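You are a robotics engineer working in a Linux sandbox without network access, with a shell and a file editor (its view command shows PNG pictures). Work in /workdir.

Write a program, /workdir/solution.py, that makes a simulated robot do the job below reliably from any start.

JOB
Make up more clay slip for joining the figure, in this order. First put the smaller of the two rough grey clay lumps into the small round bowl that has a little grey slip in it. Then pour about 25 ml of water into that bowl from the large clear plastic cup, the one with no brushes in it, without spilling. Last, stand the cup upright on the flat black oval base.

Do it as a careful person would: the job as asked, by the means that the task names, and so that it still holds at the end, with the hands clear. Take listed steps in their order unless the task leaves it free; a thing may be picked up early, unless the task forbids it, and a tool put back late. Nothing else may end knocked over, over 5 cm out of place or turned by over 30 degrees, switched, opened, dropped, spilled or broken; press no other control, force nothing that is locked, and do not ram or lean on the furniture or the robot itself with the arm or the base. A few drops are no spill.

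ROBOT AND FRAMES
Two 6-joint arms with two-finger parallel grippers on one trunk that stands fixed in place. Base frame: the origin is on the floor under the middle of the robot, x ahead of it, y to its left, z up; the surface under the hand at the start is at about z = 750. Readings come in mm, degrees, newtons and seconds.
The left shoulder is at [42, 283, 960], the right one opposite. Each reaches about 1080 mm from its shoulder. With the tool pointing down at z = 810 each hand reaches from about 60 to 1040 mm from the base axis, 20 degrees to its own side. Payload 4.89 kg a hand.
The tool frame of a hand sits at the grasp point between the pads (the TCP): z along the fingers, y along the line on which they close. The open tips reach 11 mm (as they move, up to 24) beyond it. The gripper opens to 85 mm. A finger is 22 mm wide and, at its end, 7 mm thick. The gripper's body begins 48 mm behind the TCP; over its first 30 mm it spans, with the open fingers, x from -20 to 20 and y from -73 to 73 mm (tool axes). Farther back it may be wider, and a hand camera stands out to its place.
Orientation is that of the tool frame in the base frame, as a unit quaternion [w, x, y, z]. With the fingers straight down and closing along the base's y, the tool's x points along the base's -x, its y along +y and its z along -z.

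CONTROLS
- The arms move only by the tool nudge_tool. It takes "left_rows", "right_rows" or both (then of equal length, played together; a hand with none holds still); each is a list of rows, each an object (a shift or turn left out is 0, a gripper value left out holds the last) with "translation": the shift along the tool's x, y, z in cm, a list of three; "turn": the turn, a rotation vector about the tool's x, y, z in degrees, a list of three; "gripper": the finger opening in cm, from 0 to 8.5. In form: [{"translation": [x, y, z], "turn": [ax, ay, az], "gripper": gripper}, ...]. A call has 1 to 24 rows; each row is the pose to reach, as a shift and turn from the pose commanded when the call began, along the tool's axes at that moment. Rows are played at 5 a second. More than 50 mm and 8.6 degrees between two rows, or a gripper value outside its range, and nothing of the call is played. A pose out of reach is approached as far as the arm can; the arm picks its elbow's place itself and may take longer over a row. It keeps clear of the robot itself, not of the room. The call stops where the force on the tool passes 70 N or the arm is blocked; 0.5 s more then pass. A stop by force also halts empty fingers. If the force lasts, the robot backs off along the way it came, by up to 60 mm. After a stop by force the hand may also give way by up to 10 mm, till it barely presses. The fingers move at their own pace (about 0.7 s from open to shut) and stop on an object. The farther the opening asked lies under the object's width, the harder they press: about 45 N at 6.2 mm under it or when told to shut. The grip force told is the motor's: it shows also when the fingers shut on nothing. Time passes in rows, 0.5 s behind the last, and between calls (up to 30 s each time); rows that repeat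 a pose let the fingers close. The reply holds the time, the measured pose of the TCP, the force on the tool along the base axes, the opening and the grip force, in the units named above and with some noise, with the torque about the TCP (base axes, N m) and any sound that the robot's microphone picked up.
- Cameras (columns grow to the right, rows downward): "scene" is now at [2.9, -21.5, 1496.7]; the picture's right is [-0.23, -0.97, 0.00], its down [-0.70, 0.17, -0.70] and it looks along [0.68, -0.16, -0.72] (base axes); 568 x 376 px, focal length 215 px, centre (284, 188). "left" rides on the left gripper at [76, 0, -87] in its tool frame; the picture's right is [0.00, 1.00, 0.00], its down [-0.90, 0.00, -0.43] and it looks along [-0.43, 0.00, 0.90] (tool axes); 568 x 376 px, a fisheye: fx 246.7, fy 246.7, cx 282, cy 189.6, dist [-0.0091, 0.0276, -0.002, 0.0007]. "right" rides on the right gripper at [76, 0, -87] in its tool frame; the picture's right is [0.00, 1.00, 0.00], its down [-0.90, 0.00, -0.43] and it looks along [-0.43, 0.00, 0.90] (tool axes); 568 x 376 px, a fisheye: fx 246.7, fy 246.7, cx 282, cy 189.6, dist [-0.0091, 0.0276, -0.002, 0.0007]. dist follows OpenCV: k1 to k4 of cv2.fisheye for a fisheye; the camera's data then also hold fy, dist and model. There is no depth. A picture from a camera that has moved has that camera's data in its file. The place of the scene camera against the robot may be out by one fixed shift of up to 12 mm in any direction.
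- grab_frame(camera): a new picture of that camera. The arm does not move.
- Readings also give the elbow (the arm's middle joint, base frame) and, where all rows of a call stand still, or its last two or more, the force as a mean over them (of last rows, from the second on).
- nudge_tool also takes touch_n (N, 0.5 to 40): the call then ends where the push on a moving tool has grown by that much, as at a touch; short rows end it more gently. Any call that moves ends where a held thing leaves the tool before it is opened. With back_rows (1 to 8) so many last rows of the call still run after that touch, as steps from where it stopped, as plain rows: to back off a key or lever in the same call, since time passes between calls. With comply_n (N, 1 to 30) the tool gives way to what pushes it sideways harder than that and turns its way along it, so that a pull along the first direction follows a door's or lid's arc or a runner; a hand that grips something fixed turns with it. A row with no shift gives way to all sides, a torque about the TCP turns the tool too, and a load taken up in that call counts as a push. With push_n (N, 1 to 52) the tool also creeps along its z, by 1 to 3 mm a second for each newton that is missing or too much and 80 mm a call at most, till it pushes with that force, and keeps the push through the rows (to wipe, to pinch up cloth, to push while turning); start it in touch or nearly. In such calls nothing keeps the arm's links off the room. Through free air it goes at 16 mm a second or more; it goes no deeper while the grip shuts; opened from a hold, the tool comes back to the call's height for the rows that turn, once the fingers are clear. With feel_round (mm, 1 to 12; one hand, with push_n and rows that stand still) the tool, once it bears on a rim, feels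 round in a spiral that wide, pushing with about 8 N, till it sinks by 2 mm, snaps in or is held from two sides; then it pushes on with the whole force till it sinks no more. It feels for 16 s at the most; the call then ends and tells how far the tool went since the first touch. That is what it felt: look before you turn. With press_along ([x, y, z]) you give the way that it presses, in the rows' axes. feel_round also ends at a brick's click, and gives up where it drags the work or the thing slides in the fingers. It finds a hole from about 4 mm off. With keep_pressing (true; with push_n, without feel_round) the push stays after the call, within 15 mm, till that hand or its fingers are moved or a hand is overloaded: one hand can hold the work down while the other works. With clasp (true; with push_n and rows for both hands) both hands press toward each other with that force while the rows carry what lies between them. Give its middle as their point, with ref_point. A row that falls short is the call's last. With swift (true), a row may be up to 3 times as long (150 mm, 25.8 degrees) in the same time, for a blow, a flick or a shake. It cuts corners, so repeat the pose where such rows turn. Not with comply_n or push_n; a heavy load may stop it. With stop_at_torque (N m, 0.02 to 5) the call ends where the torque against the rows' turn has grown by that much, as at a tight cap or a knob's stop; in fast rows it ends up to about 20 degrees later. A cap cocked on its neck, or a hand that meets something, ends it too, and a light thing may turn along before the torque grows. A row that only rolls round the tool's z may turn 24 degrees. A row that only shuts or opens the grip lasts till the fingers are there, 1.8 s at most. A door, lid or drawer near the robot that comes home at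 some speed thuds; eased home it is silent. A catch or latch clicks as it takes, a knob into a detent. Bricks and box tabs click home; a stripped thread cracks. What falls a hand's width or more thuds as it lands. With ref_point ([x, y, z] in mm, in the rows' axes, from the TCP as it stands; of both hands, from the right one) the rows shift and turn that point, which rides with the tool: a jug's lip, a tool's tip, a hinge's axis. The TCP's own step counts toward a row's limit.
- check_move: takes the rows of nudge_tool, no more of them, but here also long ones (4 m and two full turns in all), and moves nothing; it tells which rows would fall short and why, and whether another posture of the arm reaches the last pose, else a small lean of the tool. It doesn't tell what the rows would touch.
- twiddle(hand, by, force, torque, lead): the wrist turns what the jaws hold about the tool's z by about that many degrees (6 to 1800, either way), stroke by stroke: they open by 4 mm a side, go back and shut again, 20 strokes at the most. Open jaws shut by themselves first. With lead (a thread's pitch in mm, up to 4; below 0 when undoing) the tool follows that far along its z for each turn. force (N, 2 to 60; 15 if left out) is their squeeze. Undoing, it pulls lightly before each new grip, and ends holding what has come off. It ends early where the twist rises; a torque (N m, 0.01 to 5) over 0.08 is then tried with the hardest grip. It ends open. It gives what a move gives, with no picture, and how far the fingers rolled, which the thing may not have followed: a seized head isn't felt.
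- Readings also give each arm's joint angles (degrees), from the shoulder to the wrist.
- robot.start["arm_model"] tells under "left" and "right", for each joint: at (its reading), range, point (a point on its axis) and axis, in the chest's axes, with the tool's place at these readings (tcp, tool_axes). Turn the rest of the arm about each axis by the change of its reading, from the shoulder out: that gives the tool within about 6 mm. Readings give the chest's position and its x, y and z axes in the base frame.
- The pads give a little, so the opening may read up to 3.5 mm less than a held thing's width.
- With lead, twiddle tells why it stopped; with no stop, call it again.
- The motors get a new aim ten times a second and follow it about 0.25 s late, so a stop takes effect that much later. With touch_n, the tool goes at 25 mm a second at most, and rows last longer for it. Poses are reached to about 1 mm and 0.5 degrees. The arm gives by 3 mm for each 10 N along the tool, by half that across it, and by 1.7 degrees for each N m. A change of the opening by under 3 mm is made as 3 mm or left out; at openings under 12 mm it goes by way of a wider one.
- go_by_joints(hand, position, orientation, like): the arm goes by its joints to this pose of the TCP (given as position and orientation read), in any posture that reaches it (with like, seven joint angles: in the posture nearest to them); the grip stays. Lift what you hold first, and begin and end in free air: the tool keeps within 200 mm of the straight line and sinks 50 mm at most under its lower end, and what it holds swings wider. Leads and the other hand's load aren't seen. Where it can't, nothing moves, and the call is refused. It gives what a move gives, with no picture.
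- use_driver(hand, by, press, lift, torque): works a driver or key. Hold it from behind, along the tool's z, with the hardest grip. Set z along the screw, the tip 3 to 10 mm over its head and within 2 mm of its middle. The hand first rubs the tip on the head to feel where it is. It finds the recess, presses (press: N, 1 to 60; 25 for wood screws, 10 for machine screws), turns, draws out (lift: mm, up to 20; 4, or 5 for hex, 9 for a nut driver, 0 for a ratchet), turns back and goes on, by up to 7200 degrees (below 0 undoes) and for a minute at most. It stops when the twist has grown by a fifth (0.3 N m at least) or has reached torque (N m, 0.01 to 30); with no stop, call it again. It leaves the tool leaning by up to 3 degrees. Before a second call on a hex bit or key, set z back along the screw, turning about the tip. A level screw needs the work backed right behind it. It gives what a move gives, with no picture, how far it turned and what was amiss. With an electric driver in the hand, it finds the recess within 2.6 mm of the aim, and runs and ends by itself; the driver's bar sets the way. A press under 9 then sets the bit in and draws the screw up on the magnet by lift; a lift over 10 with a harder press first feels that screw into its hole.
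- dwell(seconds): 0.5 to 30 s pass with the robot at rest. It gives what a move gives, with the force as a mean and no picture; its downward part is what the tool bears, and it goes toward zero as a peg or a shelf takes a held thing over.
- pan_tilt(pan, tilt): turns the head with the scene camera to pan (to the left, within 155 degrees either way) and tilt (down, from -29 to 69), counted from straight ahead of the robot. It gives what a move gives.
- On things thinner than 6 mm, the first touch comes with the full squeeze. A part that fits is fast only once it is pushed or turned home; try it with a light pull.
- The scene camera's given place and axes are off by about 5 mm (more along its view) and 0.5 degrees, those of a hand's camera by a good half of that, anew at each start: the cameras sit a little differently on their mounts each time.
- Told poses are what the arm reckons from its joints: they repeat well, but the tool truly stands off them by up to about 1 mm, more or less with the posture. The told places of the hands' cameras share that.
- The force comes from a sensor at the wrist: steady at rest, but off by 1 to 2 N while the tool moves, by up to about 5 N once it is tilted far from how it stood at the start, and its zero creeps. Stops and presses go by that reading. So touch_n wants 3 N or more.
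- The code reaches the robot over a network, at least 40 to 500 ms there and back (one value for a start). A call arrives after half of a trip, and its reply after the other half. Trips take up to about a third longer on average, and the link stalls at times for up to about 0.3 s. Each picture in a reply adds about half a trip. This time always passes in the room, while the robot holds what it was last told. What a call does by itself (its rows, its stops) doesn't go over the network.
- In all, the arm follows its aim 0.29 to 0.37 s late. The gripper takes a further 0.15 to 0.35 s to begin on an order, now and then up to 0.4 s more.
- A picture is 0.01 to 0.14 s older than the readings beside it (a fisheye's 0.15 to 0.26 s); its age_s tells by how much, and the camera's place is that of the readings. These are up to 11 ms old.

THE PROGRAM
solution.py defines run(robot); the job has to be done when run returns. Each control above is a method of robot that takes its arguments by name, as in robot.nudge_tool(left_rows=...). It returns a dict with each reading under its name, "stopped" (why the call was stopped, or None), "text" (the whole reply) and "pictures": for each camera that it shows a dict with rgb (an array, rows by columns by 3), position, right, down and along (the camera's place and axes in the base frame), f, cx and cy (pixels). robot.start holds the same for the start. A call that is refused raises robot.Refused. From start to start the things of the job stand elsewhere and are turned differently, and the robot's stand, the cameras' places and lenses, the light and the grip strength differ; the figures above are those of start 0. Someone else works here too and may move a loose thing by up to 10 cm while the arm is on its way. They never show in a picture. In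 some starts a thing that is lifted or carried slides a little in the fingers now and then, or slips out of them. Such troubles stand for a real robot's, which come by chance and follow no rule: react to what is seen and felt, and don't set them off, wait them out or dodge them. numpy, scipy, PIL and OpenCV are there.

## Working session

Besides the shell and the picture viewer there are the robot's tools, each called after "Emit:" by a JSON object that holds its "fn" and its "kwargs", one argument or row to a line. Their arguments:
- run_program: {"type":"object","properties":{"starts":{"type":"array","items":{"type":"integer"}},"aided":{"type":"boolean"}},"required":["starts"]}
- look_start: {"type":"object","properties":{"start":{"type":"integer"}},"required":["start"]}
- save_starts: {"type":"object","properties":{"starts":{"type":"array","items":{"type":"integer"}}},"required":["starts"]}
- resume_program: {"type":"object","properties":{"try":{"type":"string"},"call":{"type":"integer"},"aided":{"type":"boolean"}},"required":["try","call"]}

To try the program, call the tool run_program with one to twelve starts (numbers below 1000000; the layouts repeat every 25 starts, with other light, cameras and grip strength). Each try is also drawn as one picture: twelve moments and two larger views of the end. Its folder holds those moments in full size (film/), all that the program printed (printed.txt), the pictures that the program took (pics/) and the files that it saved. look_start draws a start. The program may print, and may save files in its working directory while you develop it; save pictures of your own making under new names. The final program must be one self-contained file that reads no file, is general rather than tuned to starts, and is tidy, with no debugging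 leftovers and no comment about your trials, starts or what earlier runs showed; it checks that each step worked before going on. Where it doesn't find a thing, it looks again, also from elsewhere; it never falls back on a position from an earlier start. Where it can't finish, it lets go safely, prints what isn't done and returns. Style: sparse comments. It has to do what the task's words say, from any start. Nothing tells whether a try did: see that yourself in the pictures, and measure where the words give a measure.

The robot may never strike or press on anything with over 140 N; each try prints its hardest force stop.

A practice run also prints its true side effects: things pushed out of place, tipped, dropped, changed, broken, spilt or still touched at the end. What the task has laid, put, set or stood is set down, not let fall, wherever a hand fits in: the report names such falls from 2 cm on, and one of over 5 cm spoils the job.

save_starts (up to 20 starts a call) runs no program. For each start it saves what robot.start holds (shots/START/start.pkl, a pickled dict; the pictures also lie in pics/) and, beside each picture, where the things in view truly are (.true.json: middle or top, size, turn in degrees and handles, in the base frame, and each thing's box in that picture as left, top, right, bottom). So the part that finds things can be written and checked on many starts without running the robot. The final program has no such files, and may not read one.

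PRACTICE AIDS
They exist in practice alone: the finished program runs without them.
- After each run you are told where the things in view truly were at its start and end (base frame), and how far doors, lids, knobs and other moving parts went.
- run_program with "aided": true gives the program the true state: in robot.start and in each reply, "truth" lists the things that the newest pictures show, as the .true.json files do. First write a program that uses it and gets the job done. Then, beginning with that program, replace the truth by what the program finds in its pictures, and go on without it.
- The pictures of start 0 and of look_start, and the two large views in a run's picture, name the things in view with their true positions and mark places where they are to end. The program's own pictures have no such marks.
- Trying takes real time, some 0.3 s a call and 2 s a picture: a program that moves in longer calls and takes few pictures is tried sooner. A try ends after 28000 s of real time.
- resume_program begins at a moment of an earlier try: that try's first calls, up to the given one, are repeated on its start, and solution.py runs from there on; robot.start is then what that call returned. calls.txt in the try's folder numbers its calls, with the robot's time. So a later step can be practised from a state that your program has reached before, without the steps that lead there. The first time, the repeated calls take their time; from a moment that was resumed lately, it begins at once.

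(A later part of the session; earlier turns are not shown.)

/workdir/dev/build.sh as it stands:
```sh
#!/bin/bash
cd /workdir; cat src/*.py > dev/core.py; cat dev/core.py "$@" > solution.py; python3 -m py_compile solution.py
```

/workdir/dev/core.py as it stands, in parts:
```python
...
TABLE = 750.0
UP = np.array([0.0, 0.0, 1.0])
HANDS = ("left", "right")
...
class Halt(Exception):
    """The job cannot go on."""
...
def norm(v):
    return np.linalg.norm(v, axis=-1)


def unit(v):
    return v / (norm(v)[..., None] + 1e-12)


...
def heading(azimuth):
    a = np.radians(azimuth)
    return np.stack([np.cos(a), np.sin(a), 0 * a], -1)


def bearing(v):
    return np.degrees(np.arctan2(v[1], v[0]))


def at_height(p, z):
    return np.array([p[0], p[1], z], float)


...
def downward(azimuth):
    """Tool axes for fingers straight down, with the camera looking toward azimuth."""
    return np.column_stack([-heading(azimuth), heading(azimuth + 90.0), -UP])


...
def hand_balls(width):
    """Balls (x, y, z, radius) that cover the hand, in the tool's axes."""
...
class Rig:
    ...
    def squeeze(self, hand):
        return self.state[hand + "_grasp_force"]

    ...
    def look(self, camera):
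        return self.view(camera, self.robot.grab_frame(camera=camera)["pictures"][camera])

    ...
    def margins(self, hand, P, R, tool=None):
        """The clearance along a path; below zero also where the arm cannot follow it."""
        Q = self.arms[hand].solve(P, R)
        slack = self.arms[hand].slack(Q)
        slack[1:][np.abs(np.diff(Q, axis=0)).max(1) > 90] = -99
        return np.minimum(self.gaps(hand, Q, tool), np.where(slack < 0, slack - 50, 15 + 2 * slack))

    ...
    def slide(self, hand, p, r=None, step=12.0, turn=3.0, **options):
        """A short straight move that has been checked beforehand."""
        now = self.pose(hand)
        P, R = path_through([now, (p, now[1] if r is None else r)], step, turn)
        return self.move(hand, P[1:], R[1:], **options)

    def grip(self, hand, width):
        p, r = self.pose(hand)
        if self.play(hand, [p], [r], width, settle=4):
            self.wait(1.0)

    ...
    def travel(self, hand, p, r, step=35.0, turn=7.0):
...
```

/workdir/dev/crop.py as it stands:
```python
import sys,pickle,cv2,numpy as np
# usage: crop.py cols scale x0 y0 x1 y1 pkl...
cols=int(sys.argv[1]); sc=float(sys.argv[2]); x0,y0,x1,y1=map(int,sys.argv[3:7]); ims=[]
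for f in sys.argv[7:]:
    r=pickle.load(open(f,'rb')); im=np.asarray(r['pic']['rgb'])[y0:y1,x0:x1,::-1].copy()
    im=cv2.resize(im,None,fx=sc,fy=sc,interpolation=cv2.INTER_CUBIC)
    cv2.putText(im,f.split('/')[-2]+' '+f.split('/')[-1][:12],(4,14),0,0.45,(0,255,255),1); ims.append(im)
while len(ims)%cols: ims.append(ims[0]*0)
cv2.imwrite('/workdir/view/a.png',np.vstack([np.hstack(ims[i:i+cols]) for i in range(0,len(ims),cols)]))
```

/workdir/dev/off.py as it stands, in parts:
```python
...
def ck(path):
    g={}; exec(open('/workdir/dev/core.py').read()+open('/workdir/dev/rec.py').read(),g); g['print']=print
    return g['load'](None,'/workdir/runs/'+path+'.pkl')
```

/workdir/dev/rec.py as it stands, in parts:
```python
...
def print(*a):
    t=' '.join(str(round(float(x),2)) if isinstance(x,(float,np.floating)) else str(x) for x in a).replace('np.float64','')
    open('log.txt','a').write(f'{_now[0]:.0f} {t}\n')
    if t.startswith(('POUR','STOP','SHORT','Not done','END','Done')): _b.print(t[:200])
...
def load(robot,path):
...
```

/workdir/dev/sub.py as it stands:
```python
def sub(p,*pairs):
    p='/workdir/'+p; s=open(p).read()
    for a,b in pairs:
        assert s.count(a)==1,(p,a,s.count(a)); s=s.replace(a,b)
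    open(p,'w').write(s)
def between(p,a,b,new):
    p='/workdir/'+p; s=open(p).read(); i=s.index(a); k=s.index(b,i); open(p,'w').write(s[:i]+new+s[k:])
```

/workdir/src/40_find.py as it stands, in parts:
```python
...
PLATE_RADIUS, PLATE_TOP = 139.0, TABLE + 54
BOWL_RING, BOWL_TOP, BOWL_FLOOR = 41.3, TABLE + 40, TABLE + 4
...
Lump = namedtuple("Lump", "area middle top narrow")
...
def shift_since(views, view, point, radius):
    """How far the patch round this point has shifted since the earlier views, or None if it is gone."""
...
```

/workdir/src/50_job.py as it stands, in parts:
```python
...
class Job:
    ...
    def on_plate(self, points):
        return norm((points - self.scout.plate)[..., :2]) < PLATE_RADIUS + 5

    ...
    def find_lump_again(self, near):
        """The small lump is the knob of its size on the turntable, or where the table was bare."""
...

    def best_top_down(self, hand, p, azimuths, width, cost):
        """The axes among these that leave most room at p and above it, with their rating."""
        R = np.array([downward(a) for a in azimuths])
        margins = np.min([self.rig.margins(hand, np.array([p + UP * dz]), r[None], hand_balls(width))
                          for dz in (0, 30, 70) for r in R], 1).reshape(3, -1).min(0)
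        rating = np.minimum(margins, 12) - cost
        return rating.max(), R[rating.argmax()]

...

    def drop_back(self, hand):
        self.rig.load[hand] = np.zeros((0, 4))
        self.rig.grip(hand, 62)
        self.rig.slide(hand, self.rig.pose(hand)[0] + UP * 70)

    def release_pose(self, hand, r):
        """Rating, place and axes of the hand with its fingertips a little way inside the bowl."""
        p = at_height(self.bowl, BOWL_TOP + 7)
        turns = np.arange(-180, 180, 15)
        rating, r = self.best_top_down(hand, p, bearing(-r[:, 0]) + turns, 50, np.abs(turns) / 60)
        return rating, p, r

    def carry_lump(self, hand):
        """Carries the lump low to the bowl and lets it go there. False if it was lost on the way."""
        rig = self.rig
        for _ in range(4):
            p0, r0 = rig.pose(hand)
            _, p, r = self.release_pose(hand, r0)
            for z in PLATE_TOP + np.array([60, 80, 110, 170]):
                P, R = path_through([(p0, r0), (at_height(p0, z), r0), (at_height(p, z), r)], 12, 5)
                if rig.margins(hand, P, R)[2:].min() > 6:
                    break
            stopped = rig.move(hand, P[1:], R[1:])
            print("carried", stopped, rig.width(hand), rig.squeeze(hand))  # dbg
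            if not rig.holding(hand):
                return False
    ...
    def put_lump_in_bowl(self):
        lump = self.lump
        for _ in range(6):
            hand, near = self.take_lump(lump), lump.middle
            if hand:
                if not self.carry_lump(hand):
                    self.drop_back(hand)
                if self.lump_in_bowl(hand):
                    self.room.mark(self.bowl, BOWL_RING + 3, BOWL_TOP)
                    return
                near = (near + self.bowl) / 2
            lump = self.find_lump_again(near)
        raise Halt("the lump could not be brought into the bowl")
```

Emit:
{"fn": "run_program", "kwargs": {
  "starts": [50,53,70,73,64,52]
}}

```text
start 50: the program ran to its end; ended at 461 s after 214 calls; force stops 0; side effects: none; picture: runs/047_start50/film.png
truly, at the start (base frame, mm): small clay lump middle [732.0, 72.0, 820.0]; slip bowl middle [693.0, 276.0, 770.0], turned -90.0 degrees; clear water cup middle [880.0, -148.0, 804.0], turned -142.0 degrees; black oval base middle [499.0, -181.0, 754.0], turned -27.0 degrees; spray button middle [735.0, -141.0, 876.0], slid to -0.0 (shut 0.0, open 6.0); small spray bottle middle [735.0, -141.0, 807.0], turned -90.0 degrees; pink smoothing stick middle [719.0, -55.0, 752.0], turned -149.0 degrees; clay-crusted tub middle [700.0, 426.0, 812.0], turned -50.0 degrees; cream plastic smoother middle [672.0, 340.0, 751.0], turned -6.0 degrees; clay rabbit charm middle [749.0, -328.0, 809.0], turned -118.0 degrees; paint-stained tissue middle [738.0, -228.0, 751.0], its own corners [[638.0, -237.0, 750.0], [673.0, -305.0, 751.0], [838.0, -220.0, 751.0], [804.0, -152.0, 751.0]], 100% lying open; small split ring middle [713.0, -358.0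, 799.0], turned -90.0 degrees; big clay lump middle [802.0, 157.0, 821.0]; grey tissue middle [752.0, -243.0, 750.0], its own corners [[643.0, -273.0, 750.0], [697.0, -342.0, 750.0], [861.0, -213.0, 750.0], [806.0, -144.0, 750.0]], 100% lying open; blue paint tube middle [748.0, 322.0, 761.0], turned -36.0 degrees; turntable plate middle [786.0, 115.0, 804.0], turned to -0.0 degrees (shut 0.0, open 360.0)
truly, at the end (base frame, mm): slip bowl middle [693.0, 276.0, 770.0], turned -90.0 degrees; clear water cup middle [498.0, -182.0, 813.0], turned 130.0 degrees; black oval base middle [499.0, -181.0, 754.0], turned -27.0 degrees; spray button middle [735.0, -141.0, 876.0], slid to -0.0 (shut 0.0, open 6.0); small spray bottle middle [735.0, -141.0, 807.0], turned -90.0 degrees; clay rabbit charm middle [749.0, -328.0, 809.0], turned -118.0 degrees; small split ring middle [713.0, -358.0, 799.0], turned -90.0 degrees; paint-stained tissue middle [738.0, -228.0, 751.0], its own corners [[638.0, -237.0, 750.0], [673.0, -305.0, 751.0], [838.0, -220.0, 751.0], [804.0, -152.0, 751.0]], 100% lying open; pink smoothing stick middle [719.0, -55.0, 752.0], turned -149.0 degrees; grey tissue middle [752.0, -243.0, 750.0], its own corners [[643.0, -273.0, 750.0], [697.0, -342.0, 750.0], [861.0, -213.0, 750.0], [806.0, -144.0, 750.0]], 100% lying open; clay cat charm middle [790.0, -354.0, 809.0], turned -85.0 degrees; blue hook tool middle [791.0, -56.0, 754.0], turned -127.0 degrees; clay bear charm middle [842.0, -355.0, 808.0], turned -77.0 degrees; white drying plate middle [794.0, -407.0, 802.0], turned -90.0 degrees; paint-stained foam tray middle [772.0, -462.0, 821.0], turned -94.0 degrees; grey plastic dish middle [794.0, -407.0, 780.0], turned -90.0 degrees
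truly, parts that move: spray button slides from 0 (shut) to 6 (open) mm: -0 at the start, -0 to -0 on the way, -0 at the end; turntable plate turns from 0 (shut) to 360 (open) degrees: -0 at the start, -0 to 0.7 on the way, 0.2 at the end
END MODE {'baseC', 'slid', 'slipC'}
Done: the lump and 26 ml of water are in the bowl, the cup is on the base.

start 53: the program ran to its end; ended at 325 s after 172 calls; force stops 0; side effects: slip bowl was pushed out of place; picture: runs/047_start53/film.png
truly, at the start (base frame, mm): small clay lump middle [682.0, 22.0, 820.0]; slip bowl middle [643.0, 226.0, 770.0], turned -90.0 degrees; clear water cup middle [830.0, -198.0, 804.0], turned -142.0 degrees; black oval base middle [422.0, -158.0, 754.0], turned -69.0 degrees; spray button middle [685.0, -191.0, 876.0], slid to -0.0 (shut 0.0, open 6.0); small spray bottle middle [685.0, -191.0, 807.0], turned -90.0 degrees; clay rabbit charm middle [699.0, -378.0, 809.0], turned -118.0 degrees; pink smoothing stick middle [669.0, -105.0, 752.0], turned -149.0 degrees; paint-stained tissue middle [688.0, -278.0, 751.0], its own corners [[588.0, -287.0, 750.0], [623.0, -355.0, 751.0], [788.0, -270.0, 751.0], [754.0, -202.0, 751.0]], 100% lying open; clay-crusted tub middle [650.0, 376.0, 812.0], turned -50.0 degrees; grey tissue middle [702.0, -293.0, 750.0], its own corners [[593.0, -323.0, 750.0], [647.0, -392.0, 750.0], [811.0, -263.0, 750.0], [756.0, -194.0, 750.0]], 100% lying open; blue hook tool middle [741.0, -106.0, 754.0], turned -127.0 degrees; small split ring middle [663.0, -408.0, 799.0], turned -90.0 degrees; clay cat charm middle [740.0, -404.0, 809.0], turned -85.0 degrees; lid middle [905.0, -172.0, 822.0], turned -162.0 degrees; cream plastic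 smoother middle [622.0, 290.0, 751.0], turned -6.0 degrees
truly, at the end (base frame, mm): small clay lump middle [560.0, 246.0, 764.0]; slip bowl middle [561.0, 246.0, 770.0], turned -93.0 degrees; clear water cup middle [421.0, -158.0, 813.0], turned -58.0 degrees; black oval base middle [422.0, -158.0, 754.0], turned -69.0 degrees; spray button middle [685.0, -191.0, 876.0], slid to -0.0 (shut 0.0, open 6.0); small spray bottle middle [685.0, -191.0, 807.0], turned -90.0 degrees; pink smoothing stick middle [669.0, -105.0, 752.0], turned -149.0 degrees; paint-stained tissue middle [688.0, -278.0, 751.0], its own corners [[588.0, -287.0, 750.0], [623.0, -355.0, 751.0], [788.0, -270.0, 751.0], [754.0, -202.0, 751.0]], 100% lying open; blue hook tool middle [741.0, -106.0, 754.0], turned -127.0 degrees; grey tissue middle [702.0, -293.0, 750.0], its own corners [[593.0, -323.0, 750.0], [647.0, -392.0, 750.0], [811.0, -263.0, 750.0], [756.0, -194.0, 750.0]], 100% lying open; clay rabbit charm middle [699.0, -378.0, 809.0], turned -118.0 degrees; small split ring middle [663.0, -408.0, 799.0], turned -90.0 degrees; turntable plate middle [736.0, 65.0, 804.0], turned to -0.1 degrees (shut 0.0, open 360.0); big clay lump middle [752.0, 107.0, 821.0]; clay cat charm middle [740.0, -404.0, 809.0], turned -85.0 degrees; clay bear charm middle [792.0, -405.0, 808.0], turned -77.0 degrees
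truly, parts that move: spray button slides from 0 (shut) to 6 (open) mm: -0 at the start, -0 to -0 on the way, -0 at the end; turntable plate turns from 0 (shut) to 360 (open) degrees: -0 at the start, -0.1 to 0.1 on the way, -0.1 at the end
END MODE {'lumpA', 'bowlB', 'baseC'}
Done: the lump and 24 ml of water are in the bowl, the cup is on the base.

start 70: the program ran to its end; ended at 115 s after 60 calls; force stops 0; side effects: none; picture: runs/047_start70/film.png
truly, at the start (base frame, mm): small clay lump middle [682.0, 22.0, 820.0]; slip bowl middle [643.0, 226.0, 770.0], turned -90.0 degrees; clear water cup middle [830.0, -198.0, 804.0], turned -142.0 degrees; black oval base middle [353.0, -256.0, 754.0], turned 91.0 degrees; spray button middle [685.0, -191.0, 876.0], slid to -0.0 (shut 0.0, open 6.0); big clay lump middle [752.0, 107.0, 821.0]; turntable plate middle [736.0, 65.0, 804.0], turned to -0.0 degrees (shut 0.0, open 360.0); clay-crusted tub middle [650.0, 376.0, 812.0], turned -50.0 degrees; cream plastic smoother middle [622.0, 290.0, 751.0], turned -6.0 degrees; clay rabbit charm middle [699.0, -378.0, 809.0], turned -118.0 degrees; blue paint tube middle [698.0, 272.0, 761.0], turned -36.0 degrees; small split ring middle [663.0, -408.0, 799.0], turned -90.0 degrees; pink-tipped stick middle [716.0, 213.0, 754.0], turned -31.0 degrees; grey wooden stick middle [725.0, 222.0, 754.0], turned -26.0 degrees; small spray bottle middle [685.0, -191.0, 807.0], turned -90.0 degrees; clay cat charm middle [740.0, -404.0, 809.0], turned -85.0 degrees
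truly, at the end (base frame, mm): small clay lump middle [585.0, -5.0, 761.0]; slip bowl middle [643.0, 226.0, 770.0], turned -90.0 degrees; clear water cup middle [830.0, -198.0, 804.0], turned -142.0 degrees; black oval base middle [353.0, -256.0, 754.0], turned 91.0 degrees; spray button middle [685.0, -191.0, 876.0], slid to -0.0 (shut 0.0, open 6.0); turntable plate middle [745.0, 69.0, 804.0], turned to -3.3 degrees (shut 0.0, open 360.0); big clay lump middle [763.0, 109.0, 821.0]; small spray bottle middle [685.0, -191.0, 807.0], turned -90.0 degrees; blue hook tool middle [741.0, -106.0, 754.0], turned -127.0 degrees; clay rabbit charm middle [699.0, -378.0, 809.0], turned -118.0 degrees; pink smoothing stick middle [669.0, -105.0, 752.0], turned -149.0 degrees; small split ring middle [663.0, -408.0, 799.0], turned -90.0 degrees; clay cat charm middle [740.0, -404.0, 809.0], turned -85.0 degrees; lid middle [905.0, -172.0, 822.0], turned -162.0 degrees; paint-stained tissue middle [688.0, -278.0, 751.0], its own corners [[588.0, -287.0, 750.0], [623.0, -355.0, 751.0], [788.0, -270.0, 751.0], [754.0, -202.0, 751.0]], 100% lying open; grey tissue middle [702.0, -293.0, 750.0], its own corners [[593.0, -323.0, 750.0], [647.0, -392.0, 750.0], [811.0, -263.0, 750.0], [756.0, -194.0, 750.0]], 100% lying open
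truly, parts that move: spray button slides from 0 (shut) to 6 (open) mm: -0 at the start, -0 to -0 on the way, -0 at the end; turntable plate turns from 0 (shut) to 360 (open) degrees: -0 at the start, -3.3 to 0.3 on the way, -3.3 at the end
END MODE {'bowlC', 'lumpB', 'cupC'}
Not done: the small lump into the bowl; 25 ml of water into the bowl; the cup onto the base (no room to take the lump and put it into the bowl).

start 73: the program ran to its end; ended at 452 s after 210 calls; force stops 0; side effects: none; picture: runs/047_start73/film.png
truly, at the start (base frame, mm): small clay lump middle [732.0, 22.0, 820.0]; slip bowl middle [693.0, 226.0, 770.0], turned -90.0 degrees; clear water cup middle [880.0, -198.0, 804.0], turned -142.0 degrees; black oval base middle [460.0, 13.0, 754.0], turned 61.0 degrees; clay-crusted tub middle [700.0, 376.0, 812.0], turned -50.0 degrees; spray button middle [735.0, -191.0, 876.0], slid to -0.0 (shut 0.0, open 6.0); lid middle [821.0, 503.0, 831.0], turned -90.0 degrees; lid middle [876.0, 427.0, 835.0], turned -50.0 degrees; lid middle [758.0, 364.0, 764.0], turned -16.0 degrees; yellow paint pot middle [762.0, 386.0, 764.0], turned -16.0 degrees; cream plastic smoother middle [672.0, 290.0, 751.0], turned -6.0 degrees; blue ball tool middle [746.0, 329.0, 756.0], turned 176.0 degrees; small spray bottle middle [735.0, -191.0, 807.0], turned -90.0 degrees; blue paint tube middle [748.0, 272.0, 761.0], turned -36.0 degrees; white glue bottle middle [821.0, 503.0, 794.0], turned -90.0 degrees; gesso jar middle [875.0, 427.0, 796.0], turned -50.0 degrees
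truly, at the end (base frame, mm): small clay lump middle [694.0, 225.0, 764.0]; slip bowl middle [693.0, 226.0, 770.0], turned -90.0 degrees; clear water cup middle [459.0, 14.0, 813.0], turned -51.0 degrees; black oval base middle [460.0, 13.0, 754.0], turned 61.0 degrees; spray button middle [735.0, -191.0, 876.0], slid to -0.0 (shut 0.0, open 6.0); pink smoothing stick middle [719.0, -105.0, 752.0], turned -149.0 degrees; small spray bottle middle [735.0, -191.0, 807.0], turned -90.0 degrees; turntable plate middle [786.0, 65.0, 804.0], turned to -1.2 degrees (shut 0.0, open 360.0); big clay lump middle [803.0, 106.0, 821.0]; blue hook tool middle [791.0, -106.0, 754.0], turned -127.0 degrees; paint-stained tissue middle [738.0, -278.0, 751.0], its own corners [[638.0, -287.0, 750.0], [673.0, -355.0, 751.0], [838.0, -270.0, 751.0], [804.0, -202.0, 751.0]], 100% lying open; grey tissue middle [752.0, -293.0, 750.0], its own corners [[643.0, -323.0, 750.0], [697.0, -392.0, 750.0], [861.0, -263.0, 750.0], [806.0, -194.0, 750.0]], 100% lying open
truly, parts that move: spray button slides from 0 (shut) to 6 (open) mm: -0 at the start, -0 to -0 on the way, -0 at the end; turntable plate turns from 0 (shut) to 360 (open) degrees: -0 at the start, -1.3 to -0 on the way, -1.2 at the end
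END MODE {'slipC', 'cupslip'}
Done: the lump and 24 ml of water are in the bowl, the cup is on the base.

start 64: the program ran to its end; ended at 320 s after 173 calls; force stops 0; side effects: none; picture: runs/047_start64/film.png
truly, at the start (base frame, mm): small clay lump middle [682.0, 22.0, 820.0]; slip bowl middle [643.0, 227.0, 770.0], turned -90.0 degrees; clear water cup middle [584.0, -214.0, 804.0], turned 17.0 degrees; black oval base middle [455.0, -37.0, 754.0], turned -137.0 degrees; clay-crusted tub middle [650.0, 376.0, 812.0], turned -50.0 degrees; lid middle [826.0, 427.0, 835.0], turned -50.0 degrees; lid middle [771.0, 503.0, 831.0], turned -90.0 degrees; lid middle [707.0, 364.0, 764.0], turned -16.0 degrees; spray button middle [685.0, -191.0, 876.0], slid to -0.0 (shut 0.0, open 6.0); yellow paint pot middle [712.0, 386.0, 764.0], turned -16.0 degrees; blue ball tool middle [696.0, 329.0, 756.0], turned 176.0 degrees; blue paint tube middle [698.0, 272.0, 761.0], turned -36.0 degrees; lid middle [795.0, 304.0, 764.0], turned -150.0 degrees; cream plastic smoother middle [622.0, 290.0, 751.0], turned -6.0 degrees; gesso jar middle [825.0, 427.0, 796.0], turned -50.0 degrees; pink paint pot middle [805.0, 287.0, 764.0], turned -150.0 degrees
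truly, at the end (base frame, mm): small clay lump middle [646.0, 227.0, 764.0]; slip bowl middle [645.0, 226.0, 770.0], turned -90.0 degrees; clear water cup middle [456.0, -38.0, 813.0], turned 105.0 degrees; black oval base middle [455.0, -37.0, 754.0], turned -137.0 degrees; spray button middle [685.0, -191.0, 876.0], slid to -0.0 (shut 0.0, open 6.0); white pen middle [520.0, -183.0, 754.0], turned 108.0 degrees; turntable plate middle [736.0, 65.0, 804.0], turned to 0.8 degrees (shut 0.0, open 360.0); pink smoothing stick middle [669.0, -104.0, 752.0], turned -149.0 degrees; small spray bottle middle [685.0, -191.0, 807.0], turned -90.0 degrees; big clay lump middle [752.0, 107.0, 821.0]; blue hook tool middle [741.0, -106.0, 754.0], turned -127.0 degrees; pink-tipped stick middle [716.0, 213.0, 754.0], turned -31.0 degrees; toothpick middle [622.0, 270.0, 751.0], turned -29.0 degrees; paint-stained tissue middle [688.0, -278.0, 751.0], its own corners [[588.0, -287.0, 750.0], [623.0, -355.0, 751.0], [789.0, -269.0, 751.0], [754.0, -202.0, 751.0]], 100% lying open; grey wooden stick middle [725.0, 222.0, 754.0], turned -26.0 degrees; cream plastic smoother middle [622.0, 290.0, 751.0], turned -6.0 degrees
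truly, parts that move: spray button slides from 0 (shut) to 6 (open) mm: -0 at the start, -0 to -0 on the way, -0 at the end; turntable plate turns from 0 (shut) to 360 (open) degrees: -0 at the start, -0 to 0.9 on the way, 0.8 at the end
END MODE {'lumpA', 'cupout'}
STOP dropped
Done: the lump and 25 ml of water are in the bowl, the cup is on the base.

start 52: the program ran to its end; ended at 123 s after 69 calls; force stops 0; side effects: none; picture: runs/047_start52/film.png
truly, at the start (base frame, mm): small clay lump middle [632.0, 72.0, 820.0]; slip bowl middle [593.0, 277.0, 770.0], turned -90.0 degrees; clear water cup middle [780.0, -148.0, 804.0], turned -142.0 degrees; black oval base middle [344.0, -139.0, 754.0], turned 43.0 degrees; lid middle [776.0, 477.0, 835.0], turned -50.0 degrees; spray button middle [635.0, -141.0, 876.0], slid to -0.0 (shut 0.0, open 6.0); clay-crusted tub middle [600.0, 426.0, 812.0], turned -50.0 degrees; lid middle [745.0, 354.0, 764.0], turned -150.0 degrees; pink paint pot middle [755.0, 337.0, 764.0], turned -150.0 degrees; lid middle [721.0, 553.0, 831.0], turned -90.0 degrees; lid middle [657.0, 414.0, 764.0], turned -16.0 degrees; gesso jar middle [775.0, 477.0, 796.0], turned -50.0 degrees; blue paint tube middle [648.0, 322.0, 761.0], turned -36.0 degrees; blue ball tool middle [646.0, 379.0, 756.0], turned 176.0 degrees; yellow paint pot middle [662.0, 436.0, 764.0], turned -16.0 degrees; blue cone tool middle [769.0, 370.0, 754.0], turned -60.0 degrees
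truly, at the end (base frame, mm): small clay lump middle [530.0, 39.0, 760.0]; slip bowl middle [593.0, 277.0, 770.0], turned -90.0 degrees; clear water cup middle [780.0, -148.0, 804.0], turned -142.0 degrees; black oval base middle [344.0, -139.0, 754.0], turned 43.0 degrees; spray button middle [635.0, -141.0, 876.0], slid to -0.0 (shut 0.0, open 6.0); small spray bottle middle [635.0, -141.0, 807.0], turned -90.0 degrees; clay rabbit charm middle [649.0, -328.0, 809.0], turned -118.0 degrees; pink smoothing stick middle [619.0, -54.0, 752.0], turned -149.0 degrees; small split ring middle [613.0, -358.0, 799.0], turned -90.0 degrees; clay cat charm middle [690.0, -354.0, 809.0], turned -85.0 degrees; turntable plate middle [693.0, 118.0, 804.0], turned to -3.9 degrees (shut 0.0, open 360.0); paint-stained tissue middle [638.0, -228.0, 751.0], its own corners [[538.0, -237.0, 750.0], [573.0, -305.0, 751.0], [739.0, -219.0, 751.0], [704.0, -152.0, 751.0]], 100% lying open; blue hook tool middle [691.0, -56.0, 754.0], turned -127.0 degrees; grey tissue middle [652.0, -243.0, 750.0], its own corners [[543.0, -272.0, 750.0], [597.0, -342.0, 750.0], [761.0, -213.0, 750.0], [706.0, -144.0, 750.0]], 100% lying open; clay bear charm middle [742.0, -355.0, 808.0], turned -77.0 degrees; big clay lump middle [711.0, 158.0, 821.0]
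truly, parts that move: spray button slides from 0 (shut) to 6 (open) mm: -0 at the start, -0 to -0 on the way, -0 at the end; turntable plate turns from 0 (shut) to 360 (open) degrees: -0 at the start, -3.9 to -0 on the way, -3.9 at the end
END MODE {'cupslip', 'lumpB'}
Not done: the small lump into the bowl; 25 ml of water into the bowl; the cup onto the base (no room to take the lump and put it into the bowl).
```

```bash
cd /workdir; for s in 70 52; do echo == $s; grep -v "^ \|File\|Trace" runs/047_start$s/log.txt | cut -c1-330 | head -30; done; echo == 73; cut -c1-150 runs/047_start73/log.txt | sed -n '/INJECT cupslip/,$p' | head -70
```

```text
== 70
0 END MODE {'bowlC', 'lumpB', 'cupC'}
50 INJECT lumpB
50 lump Lump(area=2350.0, middle=array([683.65,  22.41,   0.  ]), top=(832.3372650146484), narrow=(-153.8144301009957)) [((0.0), 'left', (-63.814430100995715)), ((-1.2), 'right', (116.18556989900429))]
70 match 0.72 3 -2
76 grip 55 55.2 0.1
78 grip 50 50.4 0.1
80 grip 45 45.5 0.2
82 stop 82.5 stopped in row 5 (left hand): the held thing left the tool; the commanded pose is now the measured one
84 grip 40 41.2 0.0
86 grip 35 36.1 3.1
101 checkpoint a 49
101 lump Lump(area=2350.0, middle=array([683.65,  22.41,   0.  ]), top=(832.3372650146484), narrow=(-153.8144301009957)) [((0.0), 'left', (-63.814430100995715)), ((-1.2), 'right', (116.18556989900429))]
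106 match 0.43 10 -10
115 again [Lump(area=1831.25, middle=array([575.55,  -4.19,   0.  ]), top=(773.3546142578125), narrow=(-147.15211099178583))]
115 lump Lump(area=1831.25, middle=array([575.55,  -4.19,   0.  ]), top=(773.3546142578125), narrow=(-147.15211099178583)) [((-19.0), 'left', (-57.15211099178583)), ((-20.3), 'right', (122.84788900821414))]
115 Not done: the small lump into the bowl; 25 ml of water into the bowl; the cup onto the base (no room to take the lump and put it into the bowl).
<run_path>.Halt: no room to take the lump and put it into the bowl

== 52
0 END MODE {'cupslip', 'lumpB'}
49 INJECT lumpB
49 lump Lump(area=2306.25, middle=array([632.42,  72.27,   0.  ]), top=(832.7126831054687), narrow=(-147.72722882618646)) [((2.6), 'left', (-57.72722882618646)), ((1.2), 'right', (122.27277117381351))]
67 match 0.74 2 -1
73 grip 55 55.1 0.1
75 grip 50 50.5 0.0
77 grip 45 45.5 0.3
79 grip 40 40.3 2.8
94 checkpoint a 47
94 lump Lump(area=2306.25, middle=array([632.42,  72.27,   0.  ]), top=(832.7126831054687), narrow=(-147.72722882618646)) [((2.6), 'left', (-57.72722882618646)), ((1.2), 'right', (122.27277117381351))]
99 match 0.5 10 -10
107 again [Lump(area=2200.0, middle=array([525.24,  37.89,   0.  ]), top=(772.9463714599609), narrow=(-131.70080712576936))]
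107 lump Lump(area=2200.0, middle=array([525.24,  37.89,   0.  ]), top=(772.9463714599609), narrow=(-131.70080712576936)) [((-6.7), 'left', (-1.7008071257693589)), ((-7.4), 'right', (-1.7008071257693589))]
115 match 0.4 -2 -10
123 again [Lump(area=2025.0, middle=array([527.31,  38.45,   0.  ]), top=(772.8807678222656), narrow=(-141.43207920657557))]
123 lump Lump(area=2025.0, middle=array([527.31,  38.45,   0.  ]), top=(772.8807678222656), narrow=(-141.43207920657557)) [((-15.7), 'left', (-11.432079206575567)), ((-16.7), 'right', (-11.432079206575567))]
123 Not done: the small lump into the bowl; 25 ml of water into the bowl; the cup onto the base (no room to take the lump and put it into the bowl).
<run_path>.Halt: no room to take the lump and put it into the bowl

== 73
236 INJECT cupslip
241   watch 3 0.69 [-0.7 40.9 20.8] [-0.5  8.3] 24.1 4.8 35.1
245   watch 1 0.7 [-1.9 41.1 22.5] [0.5 8.6] 3.3 4.8 34.7
245 checkpoint c 117
257   watch 2 0.68 [-1.  41.  21.8] [1.6 9.1] 3.9 4.8 34.6
257 past slip bowl [692.41 226.78 790.  ] [692.09 226.34 790.  ]
257 pour plan 6.72 ((140.6475026008889), 90, 12)
264   watch 1 0.78 [-1.  41.  21.3] [0.5 9.3] 2.0 4.8 34.5
264 water 0 97.7 0.66 [691.67 225.86 790.  ] [692.09 226.34 790.  ]
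264 pour left 97.7 poured 0.0
267 checkpoint d 125
267 stand [572. 188. 750.] 24.11 184.91
270   watch 1 0.72 [-1.1 41.  21.5] [1.1 9.4] 0.9 4.8 34.4
276 down True [-0.07  0.05 -2.88] [0.1, 0.4, 0.5] 34.0
302 grasp 18.1 left -24 [13. 50.]
314 reach 3 False [ 0.44  0.11 -0.02] 0.96
318 reach 2 False [0.05 0.01 0.04] 0.92
318 standing 104.0 0.73
322 reach 0 False [ 0.31 -0.32  0.13] 0.84
326 pinch 5.6 35.6
328   watch 1 0.72 [ 0.2 40.2 -3.7] [-0.5  7.8] 1.0 5.6 35.9
332   watch 1 0.74 [ 0.2 40.2 -4. ] [-0.1  7.7] 0.6 5.6 35.9
332 checkpoint c 155
336   watch 1 0.76 [ 0.2 40.  -3.9] [-0.7  7.8] 1.5 5.6 35.8
336 past slip bowl [692.09 226.34 790.  ] [692.21 227.08 790.  ]
336 pour plan 6.85 ((-86.97446638249114), 90, 12)
344   watch 1 0.68 [ 0.2 39.9 -4.8] [0.5 7.8] 1.4 5.6 35.2
344 water 0 94.8 0.54 [692.87 227.24 789.99] [692.21 227.08 790.  ]
347   watch 5 0.68 [ 0.1 39.8 -5. ] [1.1 7.7] 2.3 5.6 35.8
347 water 3 95.9 0.46 [692.83 226.82 789.99] [692.21 227.08 790.  ]
350   watch 6 0.68 [ 0.1 39.8 -4.3] [-0.1  7.8] 0.9 5.6 35.9
350 water 6 104.8 0.23 [692.97 226.94 790.01] [692.21 227.08 790.  ]
354   watch 3 0.68 [ 0.1 39.8 -4.8] [0.5 7.7] 1.4 5.6 35.7
354 water 4.5 94.5 0.46 [693.09 227.4  790.  ] [692.21 227.08 790.  ]
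354 pour left 95.1 poured 0.0
369 tilt 67.73 67.73 67.89
375   watch 1 0.69 [ 0.2 40.  -5.2] [1.2 7.8] 2.4 5.6 35.8
375 water 0 76.3 0.48 [692.96 227.05 790.  ] [692.21 227.08 790.  ]
378   watch 6 0.68 [ 0.  39.9 -5.2] [1.3 7.6] 2.7 5.6 35.5
378 water 3 73.2 0.32 [692.72 227.07 790.  ] [692.21 227.08 790.  ]
382   watch 2 0.69 [ 0.4 39.9 -4.6] [0.  7.8] 1.2 5.6 35.6
382 water 6 72.4 0.43 [693.12 227.09 789.99] [692.21 227.08 790.  ]
385   watch 1 0.72 [ 0.1 40.  -5.2] [1.4 7.8] 2.8 5.6 35.6
385 water 4.5 80.0 0.33 [692.73 227.05 790.  ] [692.21 227.08 790.  ]
389   watch 1 0.7 [ 0.2 39.9 -5.3] [1.1 7.7] 2.4 5.6 35.7
389 water 1.5 74.9 0.5 [692.72 226.76 790.02] [692.21 227.08 790.  ]
392   watch 1 0.7 [ 0.2 40.  -5.3] [1.2 7.7] 2.4 5.6 35.7
392 water -2 77.5 0.39 [692.97 227.26 790.  ] [692.21 227.08 790.  ]
392 pour left 75.5 poured 19.6
402 tilt 70.34 64.34 64.45
407   watch 1 0.69 [ 0.2 40.  -4.4] [-0.   7.8] 0.8 5.6 34.9
407 water 0 73.0 0.5 [692.87 227.1  790.  ] [692.21 227.08 790.  ]
410   watch 6 0.67 [ 0.1 39.9 -5.3] [1.2 7.6] 2.5 5.6 35.7
410 water 3 70.4 0.53 [692.95 226.87 790.  ] [692.21 227.08 790.  ]
414   watch 1 0.7 [ 0.3 40.  -4.3] [-0.1  7.7] 0.8 5.6 35.5
414 water 6 70.0 0.54 [693.01 227.17 790.  ] [692.21 227.08 790.  ]
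414 pour left 71.1 poured 23.9
419 checkpoint d 194
423   watch 1 0.75 [ 0.  40.1 -3.8] [-0.1  7.8] 0.3 5.6 35.3
423 past oval base [459.25  12.86 759.  ] [459.12  13.48 759.  ]
423 stand [459.12  13.48 759.  ] 24.8 -105.54
426   watch 1 0.78 [ 0.1 40.1 -3.8] [-0.6  7.8] 1.1 5.6 35.5
433 down True [ 0.1   0.48 -0.02] [0.1, -0.4, 0.2] 35.3
451 end [459.12  13.48 759.  ] [458.04  14.31 867.2 ] [458.68  13.32 759.  ]
451 Done: the lump and 24 ml of water are in the bowl, the cup is on the base.
```

```bash
cd /workdir; python3 dev/crop.py 2 1.2 0 0 568 376 $(ls runs/047_start70/v*snap* | tail -2) $(ls runs/047_start52/v*snap* | tail -2)
```

```text
(no output)
```

View /workdir/view/a.png

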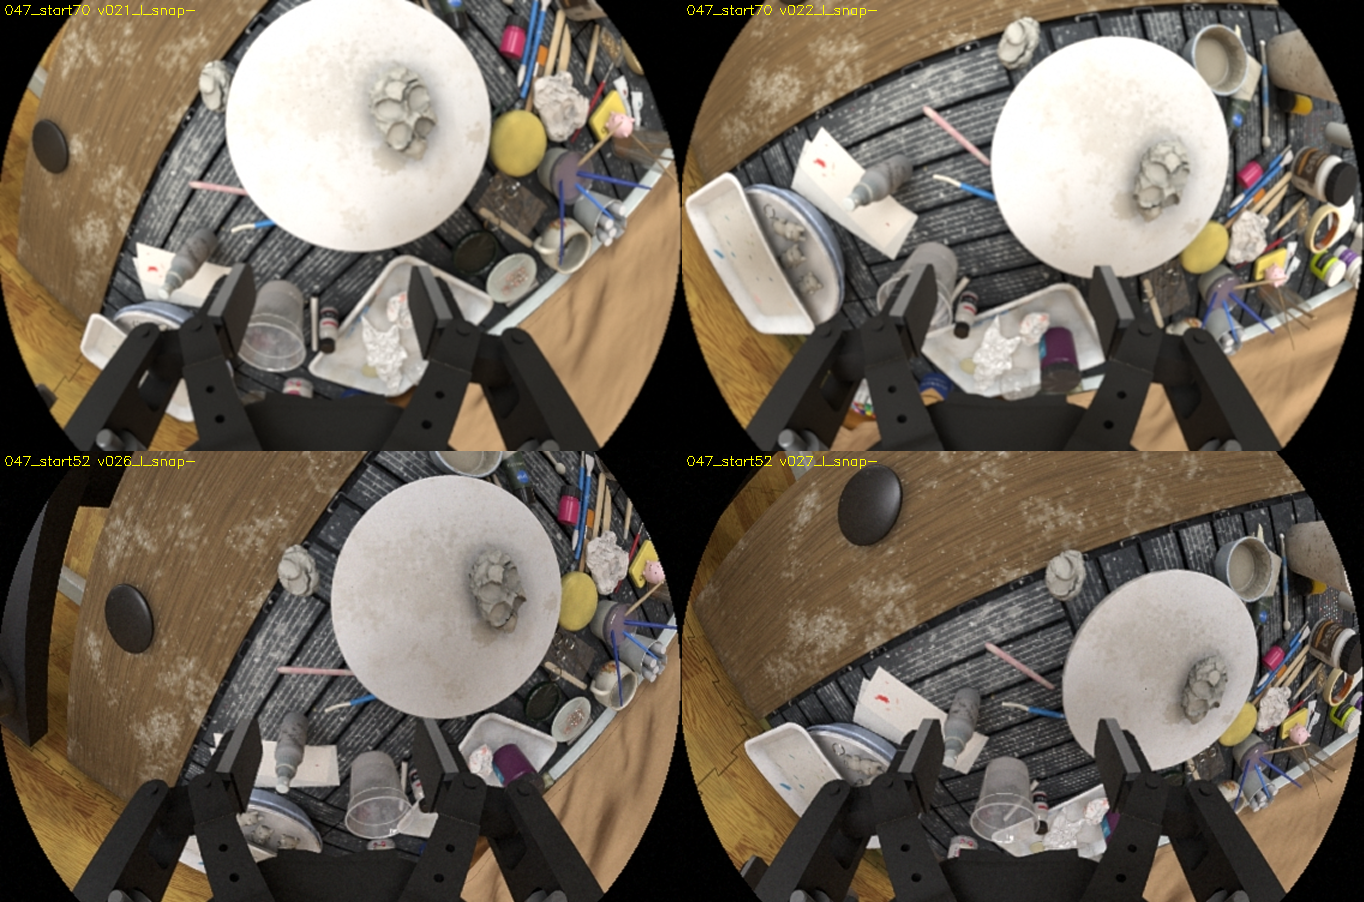

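```bash
cd /workdir; cat > /tmp/ed5.py <<'EOF'
from sub import *
between('src/50_job.py','    def best_top_down(','    def drop_back(',
'''    def room_from_above(self, hand, p, azimuth, width):
        """The clearance that the hand has on its way straight down to p, as far as it matters."""
        P, R = p + UP * np.array([[0], [30], [70]]), np.array([downward(azimuth)] * 3)
        return min(self.rig.margins(hand, P, R, hand_balls(width)).min(), 12)

    def plan_release(self, hand, azimuth):
        """Rating, place and axes of the hand with its fingertips a little way inside the bowl."""
        p = at_height(self.bowl, BOWL_TOP + 7)
        rating, turn = max((self.room_from_above(hand, p, azimuth + turn, 50) - abs(turn) / 60, turn)
                           for turn in range(-180, 180, 15))
        return rating, p, downward(azimuth + turn)

    def plan_lump_grasp(self, lump, p):
        """The hand, its axes and its opening: across the lump's narrow side where there is room."""
        options = []
        for hand, side, skew in itertools.product(HANDS, (90, -90), range(-84, 91, 12)):
            azimuth, width = lump.narrow + side + skew, 70 + 10 * (abs(skew) > 45)
            off_natural = 1 - heading(azimuth) @ unit(at_height(p - self.rig.arms[hand].base, 0))
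            room = self.room_from_above(hand, p, azimuth, width - 2)
            options.append((room - abs(skew) / 10 - off_natural, hand, azimuth, width))
        ratings = []
        for hand in HANDS:
            take, _, azimuth, width = max(option for option in options if option[1] == hand)
            put = self.plan_release(hand, azimuth)[0]
            ratings.append((min(take, put) - norm(self.bowl - self.rig.arms[hand].base) / 500, hand, azimuth, width))
        rating, hand, azimuth, width = max(ratings)
        print("lump", lump, ratings)  # dbg
        if rating < -16:
            raise Halt("no room to take the lump and put it into the bowl")
        return hand, downward(azimuth), width

    def take_lump(self, lump, sure=False):
        """Picks the lump up. Returns the hand, or None if it has not got it."""
        rig = self.rig
        p = at_height(lump.middle, max(lump.top + 3, (PLATE_TOP if self.on_plate(lump.middle) else TABLE) + 28))
        hand, r, opening = self.plan_lump_grasp(lump, p)
        rig.travel(hand, p + UP * 70, r)
        rig.grip(hand, opening)
        shift = shift_since(self.scout.views, rig.look(hand), at_height(p, lump.top - 12), 36)
        if not sure and (shift is None or norm(shift) > 6):
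            return None
        rig.slide(hand, p + UP * 30, r)
        if not rig.slide(hand, p, r, touch_n=5):
            for width in range(opening - 15, 29, -5):
                rig.grip(hand, width)
                print("grip", width, rig.width(hand), rig.squeeze(hand))  # dbg
                if rig.squeeze(hand) > 1.8:
                    rig.load[hand] = np.array([[x, 0, 15, 19] for x in (-12, 12)], float)
                    rig.slide(hand, p + UP * 30, r, step=6)
                    return hand
        self.drop_back(hand)
        return None

''')
between('src/50_job.py','    def release_pose(','    def carry_lump(','')
sub('src/50_job.py',("_, p, r = self.release_pose(hand, r0)","_, p, r = self.plan_release(hand, bearing(-r0[:, 0]))"),
("        self.rig.grip(hand, 62)\n","        self.rig.grip(hand, max(62, self.rig.width(hand) + 12))\n"),
("""        lump = self.lump
        for _ in range(6):
            hand, near = self.take_lump(lump), lump.middle
""","""        lump, sure = self.lump, False
        for _ in range(6):
            hand, near = self.take_lump(lump, sure), lump.middle
"""),
("""            lump = self.find_lump_again(near)
""","""            was, lump = lump, self.find_lump_again(near)
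            sure = norm(lump.middle - was.middle) < 6
"""))
EOF
PYTHONPATH=dev python3 /tmp/ed5.py; bash dev/build.sh dev/rec.py; cat > dev/t40.py <<'EOF'
from off import *
for run,L in (('047_start70',Lump(1831,np.array([575.55,-4.19,0]),773.3,-147.15)),('047_start52',Lump(2025.0,np.array([527.31,38.45,0]),772.88,-141.4))):
    j=ck(run+'/ck_a'); t=time.time()
    j.plan_lump_grasp(L,at_height(L.middle,778)); print(time.time()-t)
import re
for d in sorted(glob.glob('/workdir/runs/04[34]*')):
    run=d[14:]; j=ck(run+'/ck_a'); l=[x for x in open(d+'/log.txt') if ' lump Lump' in x][0]
    L=eval(re.search(r'Lump\(.*?narrow=\([^)]*\)\)',l).group(0),{'Lump':Lump,'array':np.array})
    import io,contextlib
    with contextlib.redirect_stdout(io.StringIO()): h,r,w=j.plan_lump_grasp(L,at_height(L.middle,max(L.top+3,832)))
    print(run,h,round(bearing(-r[:,0])),w,re.findall(r"\(\((-?[\d.]+)\), '(\w)\w+', \((-?\d+)",l))
EOF
cd dev; python3 t40.py
```

```text
lump Lump(area=1831, middle=array([575.55,  -4.19,   0.  ]), top=773.3, narrow=-147.15) [(np.float64(1.7301984021242458), 'left', 26.849999999999994, 80), (np.float64(1.804526575677272), 'right', 26.849999999999994, 80)]
0.24228858947753906
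lump Lump(area=2025.0, middle=array([527.31,  38.45,   0.  ]), top=772.88, narrow=-141.4) [(np.float64(0.5734542169035688), 'left', 20.599999999999994, 80), (np.float64(0.3546040261072372), 'right', 20.599999999999994, 80)]
0.2188568115234375
043_start10 left -53 70 [('2.5', 'l', '-53'), ('1.1', 'r', '-53')]
043_start12 left -69 70 [('3.3', 'l', '-68'), ('-55.9', 'r', '111')]
043_start27 left -64 70 [('6.2', 'l', '-64'), ('5.0', 'r', '115')]
043_start31 left -73 70 [('0.5', 'l', '-72'), ('-55.7', 'r', '107')]
043_start8 left -59 70 [('3.2', 'l', '-59'), ('1.9', 'r', '120')]
043_start9 left -59 70 [('2.3', 'l', '-58'), ('-51.9', 'r', '121')]
044_start13 left -64 70 [('2.4', 'l', '-63'), ('1.2', 'r', '116')]
044_start15 left -59 70 [('2.5', 'l', '-59'), ('-55.7', 'r', '120')]
044_start16 left -66 70 [('2.0', 'l', '-65'), ('-55.4', 'r', '114')]
044_start17 left -66 70 [('2.4', 'l', '-66'), ('1.2', 'r', '113')]
044_start18 left -59 70 [('2.4', 'l', '-58'), ('1.1', 'r', '121')]
044_start19 left -49 70 [('2.8', 'l', '-49'), ('1.5', 'r', '118')]
044_start21 left -66 70 [('2.4', 'l', '-65'), ('-55.6', 'r', '114')]
044_start22 left -61 70 [('2.2', 'l', '-60'), ('0.9', 'r', '119')]
044_start23 left -67 70 [('2.3', 'l', '-66'), ('1.2', 'r', '113')]
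044_start24 left -59 70 [('2.8', 'l', '-59'), ('1.5', 'r', '120')]
```

```bash
cd /workdir; echo "lumpB+cupC+bowlC cupC+bowlC+slid lumpB+baseA" > dev/modes.txt; rm -rf dev/lock; mkdir dev/lock; bash dev/build.sh dev/rec.py dev/e12.py
```

```text
(no output)
```

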